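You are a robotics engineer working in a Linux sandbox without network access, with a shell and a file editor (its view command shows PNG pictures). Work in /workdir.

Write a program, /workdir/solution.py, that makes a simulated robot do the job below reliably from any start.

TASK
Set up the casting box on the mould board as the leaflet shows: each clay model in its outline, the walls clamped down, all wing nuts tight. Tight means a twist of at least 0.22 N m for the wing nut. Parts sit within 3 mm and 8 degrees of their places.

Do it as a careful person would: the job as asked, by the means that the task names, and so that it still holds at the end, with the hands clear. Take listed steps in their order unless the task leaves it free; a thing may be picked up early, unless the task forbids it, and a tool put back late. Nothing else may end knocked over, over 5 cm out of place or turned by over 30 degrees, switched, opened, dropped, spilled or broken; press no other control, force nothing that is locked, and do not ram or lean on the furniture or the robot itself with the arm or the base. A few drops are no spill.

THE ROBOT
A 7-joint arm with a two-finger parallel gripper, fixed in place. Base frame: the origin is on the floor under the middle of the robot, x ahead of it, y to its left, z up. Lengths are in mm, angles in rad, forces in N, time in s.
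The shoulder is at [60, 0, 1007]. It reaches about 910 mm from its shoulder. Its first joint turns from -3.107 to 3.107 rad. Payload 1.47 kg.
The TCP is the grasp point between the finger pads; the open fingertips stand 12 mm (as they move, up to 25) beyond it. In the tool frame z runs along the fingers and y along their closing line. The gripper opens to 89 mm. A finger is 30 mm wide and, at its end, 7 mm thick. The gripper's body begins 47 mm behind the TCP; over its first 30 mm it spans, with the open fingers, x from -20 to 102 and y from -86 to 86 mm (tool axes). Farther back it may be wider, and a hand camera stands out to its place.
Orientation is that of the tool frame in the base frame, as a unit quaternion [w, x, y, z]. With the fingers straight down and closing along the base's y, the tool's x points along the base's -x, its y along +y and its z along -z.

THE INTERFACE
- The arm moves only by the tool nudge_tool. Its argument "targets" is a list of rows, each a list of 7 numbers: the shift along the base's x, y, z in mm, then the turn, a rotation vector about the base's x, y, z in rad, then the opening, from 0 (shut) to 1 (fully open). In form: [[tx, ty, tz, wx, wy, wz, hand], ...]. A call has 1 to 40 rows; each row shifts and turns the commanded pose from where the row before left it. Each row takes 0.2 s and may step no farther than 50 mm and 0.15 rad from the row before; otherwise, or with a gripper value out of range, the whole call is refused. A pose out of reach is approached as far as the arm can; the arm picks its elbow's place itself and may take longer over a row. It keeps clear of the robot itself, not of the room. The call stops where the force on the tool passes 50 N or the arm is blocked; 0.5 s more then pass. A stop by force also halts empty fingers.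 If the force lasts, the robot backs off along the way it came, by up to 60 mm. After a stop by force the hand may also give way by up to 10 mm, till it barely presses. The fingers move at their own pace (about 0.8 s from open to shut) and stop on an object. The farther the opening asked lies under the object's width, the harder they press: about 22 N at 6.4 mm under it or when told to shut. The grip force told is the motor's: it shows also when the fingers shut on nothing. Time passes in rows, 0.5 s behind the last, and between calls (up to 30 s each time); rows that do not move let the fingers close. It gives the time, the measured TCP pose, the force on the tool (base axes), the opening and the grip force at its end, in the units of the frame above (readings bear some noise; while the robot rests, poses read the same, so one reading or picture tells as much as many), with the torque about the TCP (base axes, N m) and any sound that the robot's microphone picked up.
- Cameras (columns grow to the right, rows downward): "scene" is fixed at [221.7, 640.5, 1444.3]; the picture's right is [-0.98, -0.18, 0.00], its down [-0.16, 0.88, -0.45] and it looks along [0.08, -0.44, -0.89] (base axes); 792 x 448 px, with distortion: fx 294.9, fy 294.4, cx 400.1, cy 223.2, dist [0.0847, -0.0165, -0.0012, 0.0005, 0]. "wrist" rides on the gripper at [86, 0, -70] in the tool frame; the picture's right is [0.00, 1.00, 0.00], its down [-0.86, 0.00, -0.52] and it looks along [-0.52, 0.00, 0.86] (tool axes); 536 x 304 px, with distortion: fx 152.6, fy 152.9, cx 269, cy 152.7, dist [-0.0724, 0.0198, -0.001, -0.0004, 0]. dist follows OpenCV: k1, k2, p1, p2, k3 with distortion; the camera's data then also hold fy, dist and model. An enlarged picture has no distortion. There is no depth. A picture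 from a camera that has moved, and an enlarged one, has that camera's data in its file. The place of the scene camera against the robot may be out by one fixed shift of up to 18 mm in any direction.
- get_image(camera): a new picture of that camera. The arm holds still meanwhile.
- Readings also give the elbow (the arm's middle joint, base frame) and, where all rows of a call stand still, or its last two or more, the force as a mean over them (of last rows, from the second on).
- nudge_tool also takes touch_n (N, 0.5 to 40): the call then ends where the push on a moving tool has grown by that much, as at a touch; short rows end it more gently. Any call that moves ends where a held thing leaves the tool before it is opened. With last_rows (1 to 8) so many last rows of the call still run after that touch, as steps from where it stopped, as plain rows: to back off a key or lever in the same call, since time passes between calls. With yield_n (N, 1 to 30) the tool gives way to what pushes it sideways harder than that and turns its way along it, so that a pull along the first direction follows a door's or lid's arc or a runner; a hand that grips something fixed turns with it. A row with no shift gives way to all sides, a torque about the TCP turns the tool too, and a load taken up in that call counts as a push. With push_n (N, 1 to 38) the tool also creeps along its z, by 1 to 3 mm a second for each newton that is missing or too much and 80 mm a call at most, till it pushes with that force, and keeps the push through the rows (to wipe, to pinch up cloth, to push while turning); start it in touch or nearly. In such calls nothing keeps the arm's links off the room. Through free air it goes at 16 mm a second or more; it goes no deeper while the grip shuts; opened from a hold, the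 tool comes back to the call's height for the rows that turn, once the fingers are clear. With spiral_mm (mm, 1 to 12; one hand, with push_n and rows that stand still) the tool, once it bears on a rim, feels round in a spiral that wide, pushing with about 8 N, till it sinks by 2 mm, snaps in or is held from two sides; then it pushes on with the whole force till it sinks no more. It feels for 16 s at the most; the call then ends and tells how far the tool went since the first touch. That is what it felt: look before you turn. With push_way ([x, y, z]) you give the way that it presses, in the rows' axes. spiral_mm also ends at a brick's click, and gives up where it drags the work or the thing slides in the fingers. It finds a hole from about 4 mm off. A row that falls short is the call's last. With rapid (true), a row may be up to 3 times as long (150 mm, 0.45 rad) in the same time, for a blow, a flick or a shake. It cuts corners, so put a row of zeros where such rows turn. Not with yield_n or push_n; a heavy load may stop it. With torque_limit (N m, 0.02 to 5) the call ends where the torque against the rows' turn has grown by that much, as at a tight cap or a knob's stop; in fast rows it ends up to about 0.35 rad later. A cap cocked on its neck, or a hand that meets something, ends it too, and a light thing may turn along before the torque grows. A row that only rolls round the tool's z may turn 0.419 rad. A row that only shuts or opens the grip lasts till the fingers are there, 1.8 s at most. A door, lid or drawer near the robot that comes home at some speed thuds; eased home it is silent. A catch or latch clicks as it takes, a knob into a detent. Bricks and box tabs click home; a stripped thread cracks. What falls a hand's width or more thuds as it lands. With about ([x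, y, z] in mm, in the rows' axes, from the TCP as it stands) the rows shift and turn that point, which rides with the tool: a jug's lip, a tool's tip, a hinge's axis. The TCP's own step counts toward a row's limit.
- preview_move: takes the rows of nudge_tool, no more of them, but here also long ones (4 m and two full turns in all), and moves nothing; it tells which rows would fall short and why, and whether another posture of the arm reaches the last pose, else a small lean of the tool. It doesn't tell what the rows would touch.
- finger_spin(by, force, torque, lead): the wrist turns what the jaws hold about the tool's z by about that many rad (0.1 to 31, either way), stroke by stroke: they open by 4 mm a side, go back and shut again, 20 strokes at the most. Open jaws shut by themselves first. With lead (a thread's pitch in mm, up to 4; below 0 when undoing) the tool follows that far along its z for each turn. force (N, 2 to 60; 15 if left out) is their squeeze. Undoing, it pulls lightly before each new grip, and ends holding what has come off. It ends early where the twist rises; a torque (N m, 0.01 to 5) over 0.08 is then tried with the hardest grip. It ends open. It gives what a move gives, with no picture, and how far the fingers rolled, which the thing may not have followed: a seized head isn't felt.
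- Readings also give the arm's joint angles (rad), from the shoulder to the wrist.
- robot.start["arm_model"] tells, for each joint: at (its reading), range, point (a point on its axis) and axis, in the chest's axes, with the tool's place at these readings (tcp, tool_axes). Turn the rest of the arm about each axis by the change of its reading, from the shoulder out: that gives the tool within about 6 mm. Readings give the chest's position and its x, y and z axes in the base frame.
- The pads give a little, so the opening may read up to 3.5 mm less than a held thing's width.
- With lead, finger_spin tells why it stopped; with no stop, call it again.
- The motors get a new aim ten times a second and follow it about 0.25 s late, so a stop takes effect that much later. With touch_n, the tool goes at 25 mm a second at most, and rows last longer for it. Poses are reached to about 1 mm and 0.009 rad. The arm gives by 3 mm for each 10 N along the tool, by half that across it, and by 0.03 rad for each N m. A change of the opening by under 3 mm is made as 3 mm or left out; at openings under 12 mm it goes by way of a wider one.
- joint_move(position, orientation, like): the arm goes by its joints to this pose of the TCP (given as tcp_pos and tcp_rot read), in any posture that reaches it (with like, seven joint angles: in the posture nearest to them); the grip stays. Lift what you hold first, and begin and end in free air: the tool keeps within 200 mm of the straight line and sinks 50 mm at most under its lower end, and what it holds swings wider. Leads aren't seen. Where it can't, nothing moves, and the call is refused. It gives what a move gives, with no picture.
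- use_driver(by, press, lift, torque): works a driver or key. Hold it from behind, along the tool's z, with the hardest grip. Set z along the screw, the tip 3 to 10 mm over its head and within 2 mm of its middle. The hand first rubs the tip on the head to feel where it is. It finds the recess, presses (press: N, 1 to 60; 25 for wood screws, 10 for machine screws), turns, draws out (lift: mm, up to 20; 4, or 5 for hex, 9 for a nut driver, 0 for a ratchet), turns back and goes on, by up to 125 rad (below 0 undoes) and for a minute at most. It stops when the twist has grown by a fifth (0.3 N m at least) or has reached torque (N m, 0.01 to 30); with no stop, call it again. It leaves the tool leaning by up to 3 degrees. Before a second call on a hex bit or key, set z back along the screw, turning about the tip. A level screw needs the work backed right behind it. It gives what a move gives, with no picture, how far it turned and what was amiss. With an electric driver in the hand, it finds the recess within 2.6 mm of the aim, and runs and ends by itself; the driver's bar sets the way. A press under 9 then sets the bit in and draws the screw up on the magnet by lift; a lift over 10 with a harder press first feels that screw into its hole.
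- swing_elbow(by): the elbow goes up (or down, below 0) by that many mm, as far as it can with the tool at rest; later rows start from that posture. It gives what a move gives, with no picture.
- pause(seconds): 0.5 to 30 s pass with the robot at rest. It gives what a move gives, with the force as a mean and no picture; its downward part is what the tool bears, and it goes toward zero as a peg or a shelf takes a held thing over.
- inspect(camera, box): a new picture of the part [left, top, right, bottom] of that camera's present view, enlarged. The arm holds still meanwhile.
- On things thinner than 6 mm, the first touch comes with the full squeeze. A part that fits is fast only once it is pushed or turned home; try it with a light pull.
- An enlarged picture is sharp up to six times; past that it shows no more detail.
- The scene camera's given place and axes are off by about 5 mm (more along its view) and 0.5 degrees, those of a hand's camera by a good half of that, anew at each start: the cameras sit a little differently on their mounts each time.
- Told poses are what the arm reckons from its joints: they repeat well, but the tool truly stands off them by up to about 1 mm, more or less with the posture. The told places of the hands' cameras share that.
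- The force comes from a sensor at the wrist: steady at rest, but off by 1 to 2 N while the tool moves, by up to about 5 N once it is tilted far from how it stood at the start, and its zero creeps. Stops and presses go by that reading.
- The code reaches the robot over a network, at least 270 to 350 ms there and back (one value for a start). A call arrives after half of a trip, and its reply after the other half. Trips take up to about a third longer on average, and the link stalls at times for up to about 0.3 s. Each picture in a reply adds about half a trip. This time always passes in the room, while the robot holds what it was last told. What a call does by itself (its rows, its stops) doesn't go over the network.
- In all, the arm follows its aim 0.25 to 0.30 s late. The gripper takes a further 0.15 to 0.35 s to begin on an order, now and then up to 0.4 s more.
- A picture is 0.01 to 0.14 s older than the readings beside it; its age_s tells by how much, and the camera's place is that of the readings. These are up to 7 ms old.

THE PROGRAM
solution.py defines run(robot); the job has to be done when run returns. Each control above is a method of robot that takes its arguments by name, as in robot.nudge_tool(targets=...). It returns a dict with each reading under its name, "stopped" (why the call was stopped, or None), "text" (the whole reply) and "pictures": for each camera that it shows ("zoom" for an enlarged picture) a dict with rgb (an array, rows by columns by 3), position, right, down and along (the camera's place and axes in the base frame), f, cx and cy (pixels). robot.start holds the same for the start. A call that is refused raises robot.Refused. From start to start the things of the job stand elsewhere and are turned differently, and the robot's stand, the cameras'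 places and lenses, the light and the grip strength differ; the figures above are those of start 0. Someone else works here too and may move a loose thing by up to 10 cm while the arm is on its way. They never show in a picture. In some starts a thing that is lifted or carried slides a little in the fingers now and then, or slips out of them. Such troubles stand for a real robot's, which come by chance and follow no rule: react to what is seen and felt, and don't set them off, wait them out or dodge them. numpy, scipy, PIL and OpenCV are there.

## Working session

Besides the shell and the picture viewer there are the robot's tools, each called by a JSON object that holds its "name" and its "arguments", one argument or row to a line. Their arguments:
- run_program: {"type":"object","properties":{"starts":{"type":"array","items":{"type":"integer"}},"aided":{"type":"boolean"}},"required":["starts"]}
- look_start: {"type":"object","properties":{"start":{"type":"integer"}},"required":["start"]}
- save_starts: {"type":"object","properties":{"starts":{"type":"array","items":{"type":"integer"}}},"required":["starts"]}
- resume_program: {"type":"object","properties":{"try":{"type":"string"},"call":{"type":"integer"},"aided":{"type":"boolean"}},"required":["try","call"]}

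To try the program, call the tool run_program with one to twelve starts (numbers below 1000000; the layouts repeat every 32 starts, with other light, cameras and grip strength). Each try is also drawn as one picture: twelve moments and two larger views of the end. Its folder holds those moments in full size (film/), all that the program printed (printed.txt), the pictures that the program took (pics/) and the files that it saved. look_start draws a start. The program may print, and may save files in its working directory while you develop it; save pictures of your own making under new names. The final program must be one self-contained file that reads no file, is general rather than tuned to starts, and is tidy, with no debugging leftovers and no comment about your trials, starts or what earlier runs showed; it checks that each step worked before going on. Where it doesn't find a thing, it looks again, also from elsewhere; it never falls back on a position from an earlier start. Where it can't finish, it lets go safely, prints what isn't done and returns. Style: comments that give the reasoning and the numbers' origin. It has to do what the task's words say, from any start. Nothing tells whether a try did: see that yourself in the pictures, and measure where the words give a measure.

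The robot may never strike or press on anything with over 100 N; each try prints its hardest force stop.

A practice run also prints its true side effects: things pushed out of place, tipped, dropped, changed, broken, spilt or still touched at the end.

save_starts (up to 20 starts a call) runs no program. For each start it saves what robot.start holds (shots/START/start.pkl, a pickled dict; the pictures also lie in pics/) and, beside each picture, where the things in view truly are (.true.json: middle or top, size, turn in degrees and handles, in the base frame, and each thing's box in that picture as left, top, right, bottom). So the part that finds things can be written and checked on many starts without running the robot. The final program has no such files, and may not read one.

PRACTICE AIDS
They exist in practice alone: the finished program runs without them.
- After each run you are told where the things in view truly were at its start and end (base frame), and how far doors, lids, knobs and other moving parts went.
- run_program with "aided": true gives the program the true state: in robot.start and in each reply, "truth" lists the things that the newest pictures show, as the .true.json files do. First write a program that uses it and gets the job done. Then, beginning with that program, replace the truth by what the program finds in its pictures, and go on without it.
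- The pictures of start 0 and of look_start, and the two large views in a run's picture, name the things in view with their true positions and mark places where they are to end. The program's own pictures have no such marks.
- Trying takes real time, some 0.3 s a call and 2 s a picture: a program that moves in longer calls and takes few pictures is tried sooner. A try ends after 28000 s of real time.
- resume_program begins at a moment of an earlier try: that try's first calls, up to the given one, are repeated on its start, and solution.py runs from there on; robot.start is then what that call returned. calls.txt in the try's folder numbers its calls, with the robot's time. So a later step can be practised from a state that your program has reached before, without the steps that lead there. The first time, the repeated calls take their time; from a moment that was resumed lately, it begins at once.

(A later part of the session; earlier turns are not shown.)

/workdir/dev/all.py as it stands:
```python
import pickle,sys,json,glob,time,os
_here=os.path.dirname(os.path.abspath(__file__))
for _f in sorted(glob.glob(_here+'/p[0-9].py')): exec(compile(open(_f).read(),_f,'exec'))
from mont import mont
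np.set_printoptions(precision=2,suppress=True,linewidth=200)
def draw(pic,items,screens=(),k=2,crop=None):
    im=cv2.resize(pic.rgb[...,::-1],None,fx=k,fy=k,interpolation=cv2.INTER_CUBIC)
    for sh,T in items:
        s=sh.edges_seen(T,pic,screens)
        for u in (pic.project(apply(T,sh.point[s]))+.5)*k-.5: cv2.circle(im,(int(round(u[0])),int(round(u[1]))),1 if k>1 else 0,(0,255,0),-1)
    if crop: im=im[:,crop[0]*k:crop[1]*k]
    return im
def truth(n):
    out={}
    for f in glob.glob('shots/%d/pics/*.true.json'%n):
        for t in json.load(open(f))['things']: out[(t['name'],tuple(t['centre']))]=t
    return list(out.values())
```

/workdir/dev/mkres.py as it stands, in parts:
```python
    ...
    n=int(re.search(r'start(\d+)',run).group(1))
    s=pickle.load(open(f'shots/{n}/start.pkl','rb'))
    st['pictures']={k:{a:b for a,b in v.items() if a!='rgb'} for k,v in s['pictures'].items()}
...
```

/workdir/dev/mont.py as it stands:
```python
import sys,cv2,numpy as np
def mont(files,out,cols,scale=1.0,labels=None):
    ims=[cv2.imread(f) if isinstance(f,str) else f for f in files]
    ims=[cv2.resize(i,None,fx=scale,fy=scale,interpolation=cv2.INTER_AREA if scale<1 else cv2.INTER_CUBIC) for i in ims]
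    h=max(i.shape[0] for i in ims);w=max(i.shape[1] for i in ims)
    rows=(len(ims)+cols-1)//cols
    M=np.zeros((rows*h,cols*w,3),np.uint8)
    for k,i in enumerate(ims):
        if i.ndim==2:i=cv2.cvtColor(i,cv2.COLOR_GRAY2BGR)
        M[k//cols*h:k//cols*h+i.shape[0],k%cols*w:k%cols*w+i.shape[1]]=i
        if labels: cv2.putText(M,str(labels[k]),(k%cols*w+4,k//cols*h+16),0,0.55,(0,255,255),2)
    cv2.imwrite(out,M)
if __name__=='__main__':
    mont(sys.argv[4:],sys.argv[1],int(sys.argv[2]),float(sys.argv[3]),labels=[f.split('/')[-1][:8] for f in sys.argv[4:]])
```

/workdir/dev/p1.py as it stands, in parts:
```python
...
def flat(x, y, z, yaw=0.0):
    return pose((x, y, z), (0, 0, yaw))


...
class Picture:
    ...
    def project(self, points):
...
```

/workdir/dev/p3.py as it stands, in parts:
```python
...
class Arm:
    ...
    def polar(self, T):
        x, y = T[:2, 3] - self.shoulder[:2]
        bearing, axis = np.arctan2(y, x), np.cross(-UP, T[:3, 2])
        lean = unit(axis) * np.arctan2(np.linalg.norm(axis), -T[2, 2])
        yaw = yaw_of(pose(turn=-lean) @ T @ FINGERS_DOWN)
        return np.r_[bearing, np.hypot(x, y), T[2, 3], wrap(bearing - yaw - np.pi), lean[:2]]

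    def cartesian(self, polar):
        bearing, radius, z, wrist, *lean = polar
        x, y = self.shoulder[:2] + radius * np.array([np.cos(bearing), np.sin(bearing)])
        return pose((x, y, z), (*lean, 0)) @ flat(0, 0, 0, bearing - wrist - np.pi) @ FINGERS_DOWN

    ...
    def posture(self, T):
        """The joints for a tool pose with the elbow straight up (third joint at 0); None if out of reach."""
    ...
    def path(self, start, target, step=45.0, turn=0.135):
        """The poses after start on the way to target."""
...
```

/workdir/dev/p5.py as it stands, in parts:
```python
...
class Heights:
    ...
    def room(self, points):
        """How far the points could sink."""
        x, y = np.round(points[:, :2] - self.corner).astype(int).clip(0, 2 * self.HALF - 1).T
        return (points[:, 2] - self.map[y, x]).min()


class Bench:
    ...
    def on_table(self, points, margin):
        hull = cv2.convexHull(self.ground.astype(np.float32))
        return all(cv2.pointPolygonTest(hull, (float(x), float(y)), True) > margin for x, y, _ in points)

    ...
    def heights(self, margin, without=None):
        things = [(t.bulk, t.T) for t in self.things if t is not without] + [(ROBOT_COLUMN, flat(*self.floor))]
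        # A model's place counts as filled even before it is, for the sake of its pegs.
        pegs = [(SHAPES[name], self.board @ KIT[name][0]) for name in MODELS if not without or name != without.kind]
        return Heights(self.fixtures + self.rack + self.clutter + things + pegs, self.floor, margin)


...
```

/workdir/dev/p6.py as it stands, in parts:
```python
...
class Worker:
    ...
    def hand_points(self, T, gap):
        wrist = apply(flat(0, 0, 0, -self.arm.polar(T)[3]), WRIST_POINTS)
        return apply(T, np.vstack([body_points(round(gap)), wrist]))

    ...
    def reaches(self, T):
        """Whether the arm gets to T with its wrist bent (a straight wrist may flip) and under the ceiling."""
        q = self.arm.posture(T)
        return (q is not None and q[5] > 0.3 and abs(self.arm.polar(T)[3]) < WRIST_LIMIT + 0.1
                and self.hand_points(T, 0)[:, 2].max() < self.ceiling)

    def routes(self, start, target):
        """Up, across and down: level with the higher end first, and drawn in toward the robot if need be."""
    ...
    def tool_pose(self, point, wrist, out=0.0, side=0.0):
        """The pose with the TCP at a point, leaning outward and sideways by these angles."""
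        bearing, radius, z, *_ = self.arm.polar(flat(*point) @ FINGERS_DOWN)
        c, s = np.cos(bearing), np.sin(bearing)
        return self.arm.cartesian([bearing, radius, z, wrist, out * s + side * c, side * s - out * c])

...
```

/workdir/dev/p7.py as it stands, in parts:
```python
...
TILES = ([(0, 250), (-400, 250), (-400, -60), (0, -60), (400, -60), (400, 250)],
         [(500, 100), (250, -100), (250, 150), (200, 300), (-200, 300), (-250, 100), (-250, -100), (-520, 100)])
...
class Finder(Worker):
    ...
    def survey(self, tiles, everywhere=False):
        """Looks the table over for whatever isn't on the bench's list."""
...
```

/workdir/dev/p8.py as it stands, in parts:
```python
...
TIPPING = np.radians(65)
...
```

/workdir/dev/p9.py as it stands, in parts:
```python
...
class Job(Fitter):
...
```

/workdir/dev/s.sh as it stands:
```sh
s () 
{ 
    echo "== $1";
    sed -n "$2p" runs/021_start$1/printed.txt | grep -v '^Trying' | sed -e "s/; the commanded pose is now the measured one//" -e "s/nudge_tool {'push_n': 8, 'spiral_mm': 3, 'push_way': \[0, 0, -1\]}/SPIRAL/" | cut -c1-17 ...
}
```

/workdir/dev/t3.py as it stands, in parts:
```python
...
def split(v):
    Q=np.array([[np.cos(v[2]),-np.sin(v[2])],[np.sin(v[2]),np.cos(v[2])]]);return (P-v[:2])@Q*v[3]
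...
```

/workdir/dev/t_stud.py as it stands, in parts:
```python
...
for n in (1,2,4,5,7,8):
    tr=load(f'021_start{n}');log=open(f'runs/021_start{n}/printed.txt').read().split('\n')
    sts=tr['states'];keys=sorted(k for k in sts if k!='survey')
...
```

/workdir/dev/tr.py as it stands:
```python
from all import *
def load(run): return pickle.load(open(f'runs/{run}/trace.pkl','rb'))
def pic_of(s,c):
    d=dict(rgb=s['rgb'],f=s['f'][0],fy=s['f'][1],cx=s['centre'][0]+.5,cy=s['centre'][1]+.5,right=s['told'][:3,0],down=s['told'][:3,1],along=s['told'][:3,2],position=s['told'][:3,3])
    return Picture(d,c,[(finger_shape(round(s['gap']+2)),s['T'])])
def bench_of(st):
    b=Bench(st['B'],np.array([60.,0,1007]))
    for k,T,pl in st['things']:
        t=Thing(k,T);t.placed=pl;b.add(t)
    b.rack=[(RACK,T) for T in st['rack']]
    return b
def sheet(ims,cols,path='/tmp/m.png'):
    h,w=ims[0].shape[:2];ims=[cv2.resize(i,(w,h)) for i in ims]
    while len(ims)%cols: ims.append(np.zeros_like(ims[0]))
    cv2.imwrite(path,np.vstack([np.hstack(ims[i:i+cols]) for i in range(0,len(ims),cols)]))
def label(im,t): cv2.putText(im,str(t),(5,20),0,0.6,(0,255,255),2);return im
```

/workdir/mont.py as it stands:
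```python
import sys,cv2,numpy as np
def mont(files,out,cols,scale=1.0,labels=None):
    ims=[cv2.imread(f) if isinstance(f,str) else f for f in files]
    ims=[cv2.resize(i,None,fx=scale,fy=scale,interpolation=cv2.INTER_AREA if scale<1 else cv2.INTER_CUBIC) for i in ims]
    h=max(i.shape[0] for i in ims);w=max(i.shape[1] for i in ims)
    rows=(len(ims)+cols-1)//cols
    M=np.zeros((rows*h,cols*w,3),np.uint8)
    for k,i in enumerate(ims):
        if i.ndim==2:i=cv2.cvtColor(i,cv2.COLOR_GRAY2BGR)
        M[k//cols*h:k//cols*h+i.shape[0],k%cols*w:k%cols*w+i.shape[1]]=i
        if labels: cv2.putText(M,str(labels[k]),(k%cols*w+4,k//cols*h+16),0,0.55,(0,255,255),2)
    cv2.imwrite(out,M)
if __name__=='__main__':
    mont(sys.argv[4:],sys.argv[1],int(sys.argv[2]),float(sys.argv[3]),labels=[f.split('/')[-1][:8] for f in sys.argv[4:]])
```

View /tmp/m.png

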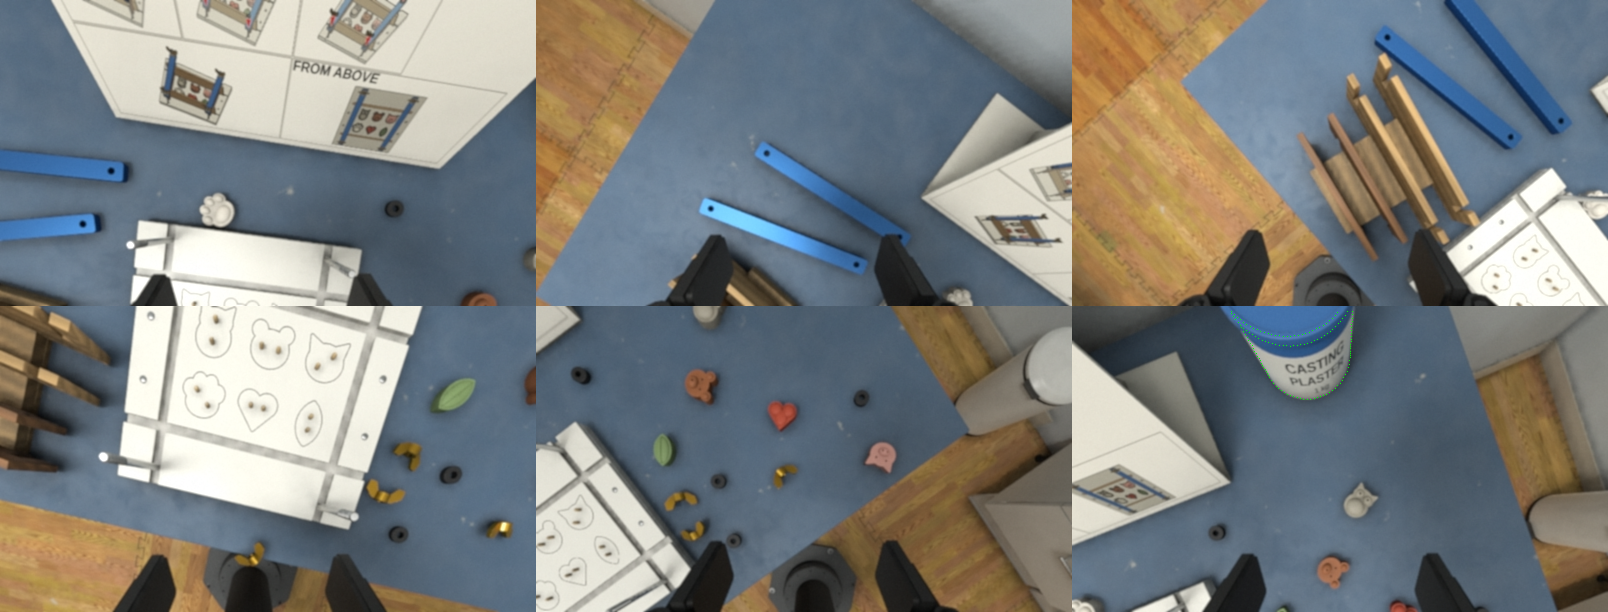

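```bash
cd /workdir && cat > dev/t_a.py <<'E'
from tr import *
tr=load('021_start3')
class R: pass
r=R();r.start=pickle.load(open('shots/3/start.pkl','rb'));r.Refused=Exception
j=Job(r);j.bench=Bench(flat(417,275,757.9,np.radians(-45.13)),j.arm.shoulder)
s=tr['shots'][-1];j.arm.T=j.arm.aim=s['T'];print(len(tr['shots']),j.arm.polar(s['T']),j.ceiling,j.reaches(s['T']),j.arm.posture(s['T']),j.hand_points(s['T'],0)[:,2].max())
def trav(T):
    print('target',j.arm.polar(T),j.arm.posture(T),j.hand_points(T,0)[:,2].max())
    for k,legs in enumerate(j.routes(j.arm.aim,T)):
        poses=[T for a,b in legs for T in j.arm.path(a,b,14,0.06)]
        print(k,[j.arm.polar(b)[1:3].round().tolist() for a,b in legs],''.join('.' if j.reaches(T) else 'q' if j.arm.posture(T) is None else 'x' for T in poses))
    raise SystemExit
j.travel=trav
for s in tr['shots']: print(j.arm.polar(s['T']))
j.survey(TILES[0])
E
python3 dev/t_a.py; source dev/s.sh; grep -n 'long wall' runs/021_start6/printed.txt | head -2;  s 6 50,80
```

```text
6 [  0.66 426.58 917.    -0.    -0.09   0.11] 1227.4 True [ 0.66  0.02  0.    2.14 -0.    1.12  0.  ] 1223.4872832832646
[  0.66 362.16 929.4   -0.     0.15  -0.2 ]
[  0.74 487.2  903.3    2.38  -0.    -0.  ]
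[  0.96 407.96 894.7   -0.     0.08  -0.06]
[  0.36 408.84 894.9   -0.     0.04  -0.09]
[  0.58 488.2  902.7   -2.38   0.    -0.  ]
[  0.66 426.58 917.    -0.    -0.09   0.11]
target [  0.7  557.52 937.9   -0.     0.31  -0.37] [ 0.7   0.06  0.    2.25  0.    0.35 -0.  ] 1215.924533318259
0 [[427.0, 938.0], [558.0, 938.0]] xxxxxxxxxxxxxx.....
1 [[427.0, 938.0], [500.0, 938.0], [558.0, 938.0]] xxxxxxxxxxxxxx..........
2 [[380.0, 938.0], [380.0, 938.0], [558.0, 938.0]] xxxxxxxxxxxxxxxx...................
3 [[427.0, 953.0], [558.0, 953.0], [558.0, 938.0]] xxxxxxxxxxxxxxxxxxxx..
4 [[427.0, 953.0], [500.0, 953.0], [558.0, 938.0]] xxxxxxxxxxxxxxxxxxxxx....
5 [[380.0, 953.0], [380.0, 953.0], [558.0, 938.0]] xxxxxxxxxxxxxxxxxxxxxxxxx...........
6 [[427.0, 968.0], [558.0, 968.0], [558.0, 938.0]] xxxxxxxxxxxxxxxxxxxxxx..
7 [[427.0, 968.0], [500.0, 968.0], [558.0, 938.0]] xxxxxxxxxxxxxxxxxxxxxxxx..
8 [[380.0, 968.0], [380.0, 968.0], [558.0, 938.0]] xxxxxxxxxxxxxxxxxxxxxxxxxxxxxx......
9 [[427.0, 983.0], [558.0, 983.0], [558.0, 938.0]] xxxxxxxxxxxxxxxxxxxxxxxx..
10 [[427.0, 983.0], [500.0, 983.0], [558.0, 938.0]] xxxxxxxxxxxxxxxxxxxxxxxxxx..
11 [[380.0, 983.0], [380.0, 983.0], [558.0, 938.0]] xxxxxxxxxxxxxxxxxxxxxxxxxxxxxxxxxx....
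12 [[427.0, 998.0], [558.0, 998.0], [558.0, 938.0]] xxxxxxxxxxxxxxxxxxxxxxxxxxxx.
13 [[427.0, 998.0], [500.0, 998.0], [558.0, 938.0]] xxxxxxxxxxxxxxxxxxxxxxxxxxxxx..
14 [[380.0, 998.0], [380.0, 998.0], [558.0, 938.0]] xxxxxxxxxxxxxxxxxxxxxxxxxxxxxxxxxxxxx...
15 [[427.0, 1013.0], [558.0, 1013.0], [558.0, 938.0]] xxxxxxxxxxxxxxxxxxxxxxxxxxxxxx.
16 [[427.0, 1013.0], [500.0, 1013.0], [558.0, 938.0]] xxxxxxxxxxxxxxxxxxxxxxxxxxxxxxx..
17 [[380.0, 1013.0], [380.0, 1013.0], [558.0, 938.0]] xxxxxxxxxxxxxxxxxxxxxxxxxxxxxxxxxxxxx...
18 [[427.0, 918.0], [558.0, 918.0], [558.0, 938.0]] .................x..
19 [[427.0, 918.0], [500.0, 918.0], [558.0, 938.0]] .................xxx...
20 [[427.0, 918.0], [380.0, 918.0], [380.0, 918.0], [558.0, 938.0]] ......................xxxxxxxxx.....
53: 142  344 locate long wall True [543.4 392.6 772.8] moved 1.0 merit [1.08, 0.53] r 623
55: 148  360   FAILED the long wall slipped out of the fingers
== 6
 139  338  sits paw True [0.7 0.1 0.  0.  0.  1.1] sup 0.73
 139  338  sits pig True [ 0.6 -0.4 -0.   0.   0.  -0.1] sup 0.82
 139  338 == installed owl
 142  344 locate long wall True [543.4 392.6 772.8] moved 1.0 merit [1.08, 0.53] r 623
 147  359   ! nudge_tool {} stopped in row 5: the held thing left the tool [] gap 0.0 F [-0.5, 0.3, -0.2]
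 148  360   FAILED the long wall slipped out of the fingers
 152  368 locate long wall True [498.4 399.9 772.8] moved 0.8 merit [1.08, 0.65] r 593
 157  383 pick long wall w 8.8 gap 8.8 play 6.0 polar [-0.66, -0.02, -0.14] J3 0.23
 159  394   lower 8.3 True err [0.78, 0.37, 0.11]
 161  398  aside [ 660.6 -153.2  858.1]
 169  421 locate long wall True [ 660.9 -163.3  772.7] moved 1.2 merit [0.97, 0.73] r 623
 169  421 locate long wall True [ 660.9 -163.3  772.7] moved 9.5 merit [0.97, 0.73] r 623
 173  431   FAILED the jaws shut to 0 mm, the long wall measures 9
 179  445 locate long wall True [ 661.9 -164.2  772.7] moved 1.4 merit [0.94, 0.69] r 624
 183  456   FAILED the jaws shut to 0 mm, the long wall measures 9
 187  465 locate long wall True [547.7 394.7 773. ] moved 30.9 merit [0.93, 0.63] r 627
 192  479 pick long wall w 8.7 gap 8.8 play 7.0 polar [-0.71, -0.0, 0.0] J3 0.32
 194  483  hold [ 1.   0.5 -0.5  0.2  0.3  0.1] sup 0.61
 196  488   lower 4.6 True err [0.63, 0.12, 0.08]
 196  488  seated [ 0.2 -0.7  0.6  0.1  0.   0.2] F [-0.4  0.   0.5]
 199  491  sits long wall True [ 0.2 -0.1  0.  -0.   0.   0.2] sup 0.84
 199  491 == installed long wall
 203  501 locate long wall True [ 664.2 -165.9  772.7] moved 2.9 merit [0.98, 0.72] r 626
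 207  512   FAILED the jaws shut to 0 mm, the long wall measures 9
 213  526 locate long wall True [ 663.9 -165.5  772.7] moved 0.5 merit [0.96, 0.69] r 626
 217  537   FAILED the jaws shut to 0 mm, the long wall measures 9
```

```bash
cd /workdir && sed -n 180,215p runs/021_start1/printed.txt | cut -c1-420
```

```text
 491 1329 reach nut z -0.18 [ 0.   0.  -1.2 -0.3  0.2 -6.4] M -0.01
 515 1392 == tight (0.15, 1.8) z -1.20 twists ~ ~ | 0.09 0.08 0.09 0.09 0.11 0.09 0.09 0.11 0.11 0.08 0.11 0.07 0.11 0.13 0.14 ~
 519 1402 reach nut z 0.54 [ 0.   0.  -0.5 -0.2  0.2 -1.8] M -0.02
 542 1449 == tight (0.4,) z -0.21 twists ~ 0.02 | 0.14 0.17 0.16 0.15 0.18 0.27 0.18 0.25 0.25 0.26 0.27 0.19 0.37 0.37 0.31 0.49
 546 1460 reach nut z -1.34 [ 0.   0.  -0.1  0.   0.  13.6] M -0.01
 589 1532   FAILED a nut turns on without getting tight
Trying again: a nut turns on without getting tight.
 595 1542 reach nut z 1.56 [ 0.   0.   3.3  0.   0.  23.8] M -0.01
 612 1571 == tight (0.4,) z 1.42 twists | 0.04 0.05 0.01 | 0.07 0.13 0.10 0.14 0.16 0.13 0.11 0.13 0.13 0.18 0.16 0.12 0.14 0.16 0.22 0.15 0.19 0.23 0.24 0.28 0.25 0.28 0.14 0.19 0.22 0.15 0.31 0.15 0.32 0.19 0.27 0.31 0.30 0.21 0.27 0.34 0.37 | 0.12 0.21 0.27 0.21 0.31 0.36 0.24 0.33 0.23 0.33 0.27 0.29 0.42
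 616 1579 reach nut z -0.26 [ 0.   0.  -1.3 -0.1  0.5 -4.6] M 0.00
 635 1623 == tight (0.15, 1.8) z -0.59 twists ~ | 0.08 0.10 0.07 0.09 0.10 0.11 0.11 0.08 0.12 0.11 0.15 ~
 639 1631 reach nut z 0.52 [ 0.   0.  -0.5 -0.1 -0.  -3.8] M 0.00
 663 1693 == tight (0.4,) z -0.89 twists ~ ~ 0.05 -0.04 | 0.10 0.12 0.17 0.19 0.21 0.18 0.22 0.23 0.24 0.31 0.19 0.17 0.39 0.50
 667 1703 reach nut z -0.20 [ 0.   0.   0.4  0.   0.  14.4] M 0.00
 710 1772   FAILED a nut turns on without getting tight
Trying again: a nut turns on without getting tight.
 716 1783 reach nut z -0.57 [ 0.   0.   0.   0.   0.  23.8] M 0.02
 734 1814 == tight (0.4,) z -0.72 twists | 0.12 0.09 0.06 0.00 | 0.11 0.10 0.14 0.14 0.12 0.17 0.11 0.17 0.19 0.13 0.11 0.21 0.20 0.22 0.21 0.19 0.18 0.18 0.17 0.12 0.23 0.10 0.26 0.24 0.28 0.21 0.22 0.20 0.14 0.30 0.31 0.26 0.22 0.29 0.28 0.26 | 0.16 0.29 0.21 0.19 0.26 0.27 0.26 0.35 0.39 0.34 0.33 0.33 0.35 0.43
 738 1822 reach nut z 0.18 [ 0.   0.   1.1  0.   0.  23.8] M 0.00
 747 1839 == tight (0.4,) z 0.09 twists 0.08 -0.02 | 0.07 0.26 0.47
 751 1848 reach nut z 0.53 [ 0.   0.   0.7  0.   0.  25. ] M 0.01
 761 1866 == tight (0.4,) z 0.44 twists 0.10 0.07 0.00 | 0.10 0.38 0.51
 765 1877 reach nut z -0.44 [ 0.   0.   0.3  0.   0.  24.3] M 0.00
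 772 1891 == tight (0.4,) z -0.53 twists -0.01 | 0.13 0.40
 776 1900 reach nut z 1.42 [ 0.   0.  -0.   0.   0.  24.3] M -0.01
 784 1915 == tight (0.4,) z 1.32 twists | 0.21 0.28 0.28 0.40
 787 1920  sits heart True [ 0.3  0.  -0.  -0.  -0.  -0.2] sup 0.84
 787 1920  sits owl True [-0.4  0.7  0.   0.   0.   0. ] sup 0.88
 787 1920  sits bear True [ 0.  -0.  -0.1 -0.  -0.  -0.6] sup 0.82
 787 1920  sits leaf True [-0.1  0.2  0.  -0.   0.  -0.3] sup 0.92
 787 1920  sits paw True [-0.1  0.5  0.1  0.   0.  -0.5] sup 0.82
 787 1920  sits pig True [-0.2  0.4  0.   0.  -0.  -0.1] sup 0.85
The casting box is set up and clamped.
 787 1920 end, cpu 74
```

```bash
cd /workdir && source dev/s.sh; grep -n 'no free spot' runs/021_start5/printed.txt | head -2; s 5 136,150; cat > dev/t_a.py <<'E'
from tr import *
import matplotlib; matplotlib.use('Agg'); import matplotlib.pyplot as P
fig,ax=P.subplots(2,3,figsize=(16,11))
for a,n in zip(ax.ravel(),(1,2,4,5,7,8)):
    tr=load(f'021_start{n}');sts=tr['states']
    k=min(k for k in sts if k!='survey' and sum(pl for kk,_,pl in sts[k]['things'] if kk=='washer')==4)
    st=sts[k];b=bench_of(st);b.ground=st['ground']
    class R: pass
    r=R();r.start=pickle.load(open(f'shots/{n}/start.pkl','rb'));r.Refused=Exception
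    j=Job(r);j.bench=b;arm=j.arm
    h=b.heights(0);a.imshow(h.map-b.table,origin='lower',extent=(-940,1060,-1000,1000),vmax=150,cmap='Greys')
    hull=cv2.convexHull(b.ground.astype(np.float32))[:,0];a.fill(*hull.T,fill=False)
    wide,near=b.heights(32),b.heights(10)
    for radius in range(380,721,20):
        for bearing in np.arange(-1.5,2.4,0.05):
            spot=arm.cartesian([bearing,radius,b.table+12,0,0,0])[:3,3]
            if not b.on_table([spot],30) or wide.room(spot[None])<11: continue
            T=j.tool_pose(spot,0,TIPPING)
            ok=arm.posture(T) is not None;fr=near.room(j.hand_points(T,60))>4
            a.plot(*spot[:2],'.',c='g' if ok and fr else 'r' if ok else 'y')
    a.set_xlim(0,1060);a.set_ylim(-600,900);a.set_title(n)
P.tight_layout();P.savefig('/tmp/m.png',dpi=80)
E
python3 dev/t_a.py
```

```text
144: 310  754   FAILED no free spot for the nut
145:Trying again: no free spot for the nut.
== 5
 296  725 pick washer w 22.0 gap 21.7 play 7.0 polar [-0.11, 0.0, 0.0] J3 -0.01
 298  728  hold [-0.3  0.1  0.5 -0.3  0.4  1.9] sup 0.88
 300  735   lower 4.0 True err [0.52, -0.58, -0.05]
 300  735  seated [ 0.5 -0.7  0.   0.   0.  -0. ] F [-0.2 -0.8 -0.3]
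 303  738  sits washer True [ 0.1 -0.1 -0.  -0.  -0.  -0. ] sup 1.00
 303  738 == installed washer
 305  742 locate nut True [ 626.6 -244.   748.3] moved 0.5 merit [1.04, 0.9] r 617
 310  754 pick nut w 41.5 gap 40.7 play 7.0 polar [0.87, 0.0, 0.0] J3 -0.01
 310  754   FAILED no free spot for the nut
 313  762   lower 8.8 True err [0.78, 0.18, 0.17]
 315  766  aside [ 631.  -241.   824.9]
 317  769 locate nut True [ 627.7 -228.8  748.2] moved 1.0 merit [1.09, 0.91] r 612
 322  781 pick nut w 41.5 gap 40.7 play 7.0 polar [0.86, 0.0, 0.0] J3 -0.01
 322  781   FAILED no free spot for the nutTraceback (most recent call last):
  File "/workdir/dev/t_a.py", line 2, in <module>
    import matplotlib; matplotlib.use('Agg'); import matplotlib.pyplot as P
    ^^^^^^^^^^^^^^^^^
ModuleNotFoundError: No module named 'matplotlib'
```

View /tmp/m.png

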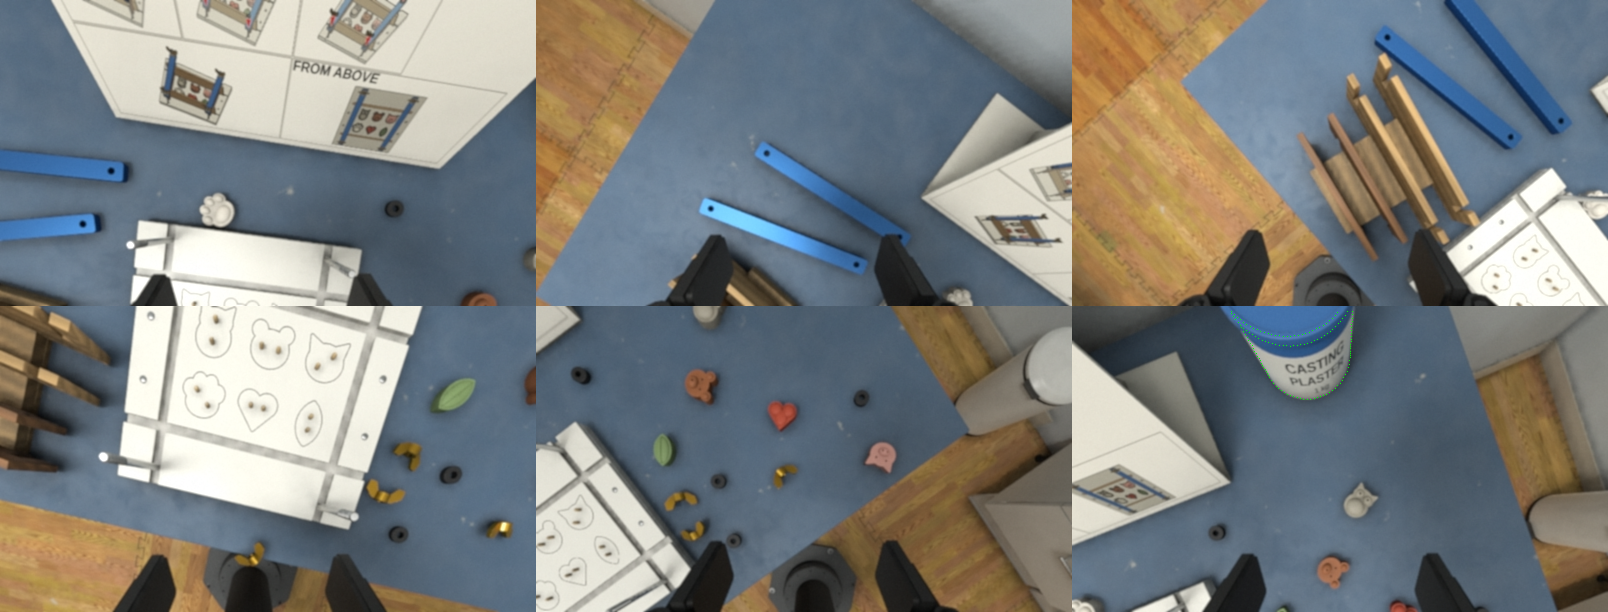

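```bash
cd /workdir && cat > dev/t_spot.py <<'E'
from tr import *
ims=[]
for n in (1,2,4,5,7,8):
    tr=load(f'021_start{n}');sts=tr['states']
    k=min(k for k in sts if k!='survey' and sum(pl for kk,_,pl in sts[k]['things'] if kk=='washer')==4)
    st=sts[k];b=bench_of(st);b.ground=st['ground']
    class R: pass
    r=R();r.start=pickle.load(open(f'shots/{n}/start.pkl','rb'));r.Refused=Exception
    j=Job(r);j.bench=b;arm=j.arm
    h=b.heights(0);im=cv2.cvtColor((255-((h.map-b.table)>0)*60-(h.map-b.table).clip(0,150)).astype(np.uint8),cv2.COLOR_GRAY2BGR)
    px=lambda p:tuple(np.round(p[:2]-h.corner).astype(int))
    hull=cv2.convexHull((b.ground-h.corner).astype(np.int32));cv2.polylines(im,[hull],True,(255,0,0),3)
    wide,near=b.heights(32),b.heights(10)
    for radius in range(380,721,20):
        for bearing in np.arange(-1.5,2.4,0.05):
            spot=arm.cartesian([bearing,radius,b.table+12,0,0,0])[:3,3]
            if not b.on_table([spot],30) or wide.room(spot[None])<11: continue
            T=j.tool_pose(spot,0,TIPPING)
            ok=arm.posture(T) is not None;hp=j.hand_points(T,60);fr=near.room(hp)>4
            cv2.circle(im,px(spot),7,(0,160,0) if ok and fr else (0,0,255) if ok else (0,200,255),-1)
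    print(n,(hp[:,2]-b.table).min())
    ims.append(label(cv2.resize(im[400:1900,940:][::-1],None,fx=.3,fy=.3,interpolation=cv2.INTER_AREA),n))
sheet(ims,3)
E
python3 dev/t_spot.py
```

```text
1 -12.294353359813385
2 -12.294353359813385
4 -12.294353359813385
5 -12.294353359813385
7 -12.294353359813385
8 -12.294353359813385
```

View /tmp/m.png

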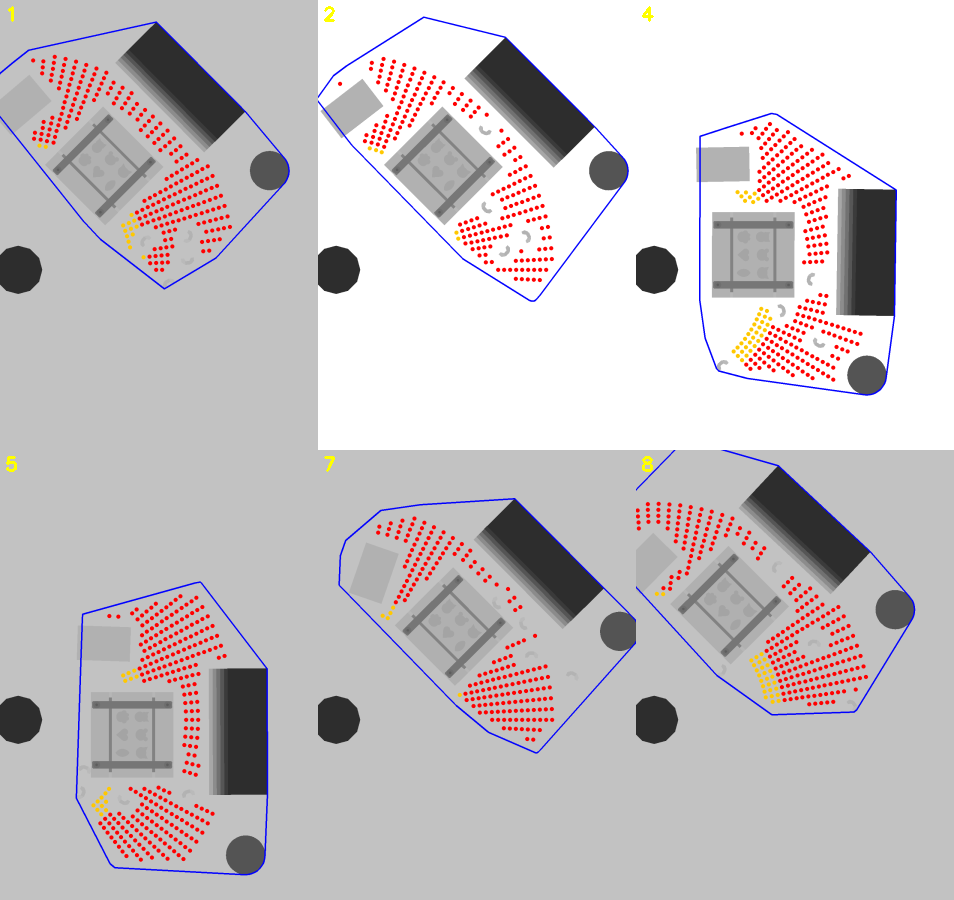

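```bash
cd /workdir && for n in 2 7; do grep -h 'locate nut' runs/021_start$n/printed.txt | awk '$1>440' | cut -c1-100 | tail -14; echo; done; cat > dev/t_a.py <<'E'
from tr import *
import re
ims=[]
for n in (2,7):
    tr=load(f'021_start{n}');c=tr['states']['survey']['c'];seen=[]
    for l in open(f'runs/021_start{n}/printed.txt'):
        m=re.match(r'\s*(\d+)\s+\d+ locate nut True \[(.*?)\]',l)
        if m:
            p=np.array(m.group(2).split(),float)
            if p[2]>800 and all(np.linalg.norm(p-q)>10 for q in seen):
                seen.append(p);s=next(s for s in tr['shots'] if s['call']==int(m.group(1)));pic=pic_of(s,c)
                im=s['rgb'][...,::-1].copy();cv2.circle(im,tuple(pic.project(p).round().astype(int)),6,(0,255,0),2);ims.append(label(im,f'{n} {s["call"]}'))
sheet(ims[:6],3)
E
python3 dev/t_a.py
```

```text
 572 1507 locate nut True [432.3 387.3 843.8] moved 71.9 merit [0.91, 0.84] r 537
 580 1528 locate nut True [443.3 433.4 839.5] moved 46.1 merit [0.91, 0.89] r 578
 595 1570 locate nut False [443.3 433.4 839.5] moved 0.0 merit [0.75, 0.74] r 578
 619 1645 locate nut True [415.6 394.  842.3] moved 67.6 merit [0.93, 0.81] r 531
 619 1645 locate nut True [415.6 394.  842.3] moved 98.2 merit [0.93, 0.81] r 531
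 636 1695 locate nut True [477.1 395.  839.7] moved 84.0 merit [0.91, 0.91] r 574
 636 1695 locate nut True [477.1 395.  839.7] moved 62.5 merit [0.91, 0.91] r 574
 660 1759 locate nut True [417.  392.6 841.4] moved 69.3 merit [0.97, 0.84] r 531
 660 1759 locate nut True [417.  392.6 841.4] moved 69.4 merit [0.97, 0.84] r 531
 660 1759 locate nut True [417.  392.6 841.4] moved 55.0 merit [0.97, 0.84] r 531
 660 1759 locate nut True [417.  392.6 841.4] moved 61.3 merit [0.97, 0.84] r 531
 672 1790 locate nut True [389.5 362.6 842.1] moved 64.1 merit [0.9, 0.88] r 490
 672 1790 locate nut True [389.5 362.6 842.1] moved 41.3 merit [0.9, 0.88] r 490
 680 1810 locate nut True [400.7 395.  843.3] moved 34.1 merit [0.9, 0.8] r 522

 565 1538 locate nut True [464.1 354.9 841.4] moved 71.4 merit [0.94, 0.82] r 538
 565 1538 locate nut True [464.1 354.9 841.4] moved 104.2 merit [0.94, 0.82] r 538
 565 1538 locate nut True [464.1 354.9 841.4] moved 75.3 merit [0.94, 0.82] r 538
 565 1538 locate nut True [464.1 354.9 841.4] moved 9.4 merit [0.94, 0.82] r 538
 580 1581 locate nut False [464.1 354.9 841.4] moved 0.0 merit [0.7, 0.7] r 538
 610 1677 locate nut True [452.4 317.7 841.4] moved 53.2 merit [0.9, 0.9] r 505
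 610 1677 locate nut True [452.4 317.7 841.4] moved 73.6 merit [0.9, 0.9] r 505
 610 1677 locate nut True [452.4 317.7 841.4] moved 42.7 merit [0.9, 0.9] r 505
 618 1695 locate nut True [375.8 318.1 840.9] moved 23.9 merit [0.91, 0.85] r 448
 634 1733 locate nut True [456.6 359.  842.9] moved 68.8 merit [1.02, 0.74] r 535
 634 1733 locate nut True [456.6 359.  842.9] moved 43.0 merit [1.02, 0.74] r 535
 649 1775 locate nut False [375.8 318.1 840.9] moved 0.0 merit [0.71, 0.7] r 448
 658 1804 locate nut False [456.6 359.  842.9] moved 0.0 merit [0.7, 0.67] r 535
 673 1847 locate nut True [381.7 325.2 838.4] moved 35.3 merit [0.91, 0.87] r 458
```

View /tmp/m.png

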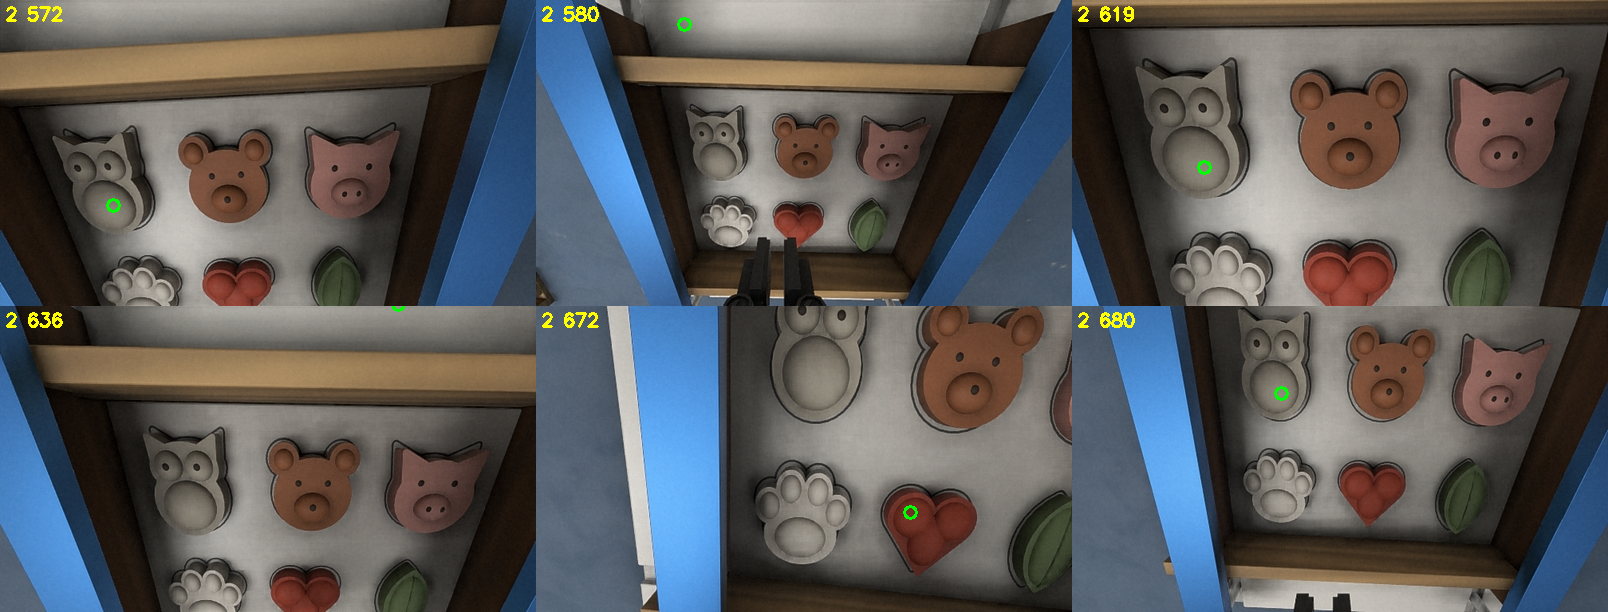

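```bash
cd /workdir && ls -t dev | head -40 | tr '\n' ' '; grep -l 'class Fake\|class Sim' dev/*.py; python3 - <<'E'
import sys;sys.path.insert(0,'dev')
from all import *
for n in range(20):
    t=truth(n);print(n,len(t),end=' | ')
print();print([ (x['name'],x['centre'],x.get('turn_deg',x.get('yaw_deg'))) for x in truth(3)][:8]);print(truth(3)[0])
E
```

```text
t_a.py t_spot.py t_m.py t_stud.py s.sh p9.py mkres.py dbg.py p8.py p7.py p5.py p3.py p2.py p1.py t20.py tr.py x2.py t19.py x1.py t18.py p4.py sv.py p6.py t17.py e7.py t16.py t15.py t14.py e6.py t13.py t12.py t11.py boards.pkl t10.py all.py t9.py e5.py e4.py e3.py e2.py 0 16 | 1 16 | 2 16 | 3 16 | 4 16 | 5 16 | 6 16 | 7 16 | 8 16 | 9 16 | 10 16 | 11 16 | 12 16 | 13 16 | 14 16 | 15 16 | 16 16 | 17 16 | 18 16 | 19 16 | 
[('owl model', [578.0, 116.0, 749.0], None), ('bear model', [523.0, 45.0, 749.0], None), ('pig model', [851.0, 92.0, 748.0], None), ('paw model', [663.0, 17.0, 748.0], None), ('heart model', [743.0, 80.0, 748.0], None), ('leaf model', [823.0, 306.0, 748.0], None), ('long mould wall', [181.0, 470.0, 772.0], None), ('short mould wall', [110.0, 412.0, 772.0], None)]
{'name': 'owl model', 'centre': [578.0, 116.0, 749.0], 'size': [34.0, 46.0, 18.0], 'yaw': -29.0, 'tilt': 0, 'foot_top_z': [740.0, 758.0], 'box': [422, 165, 436, 175]}
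```

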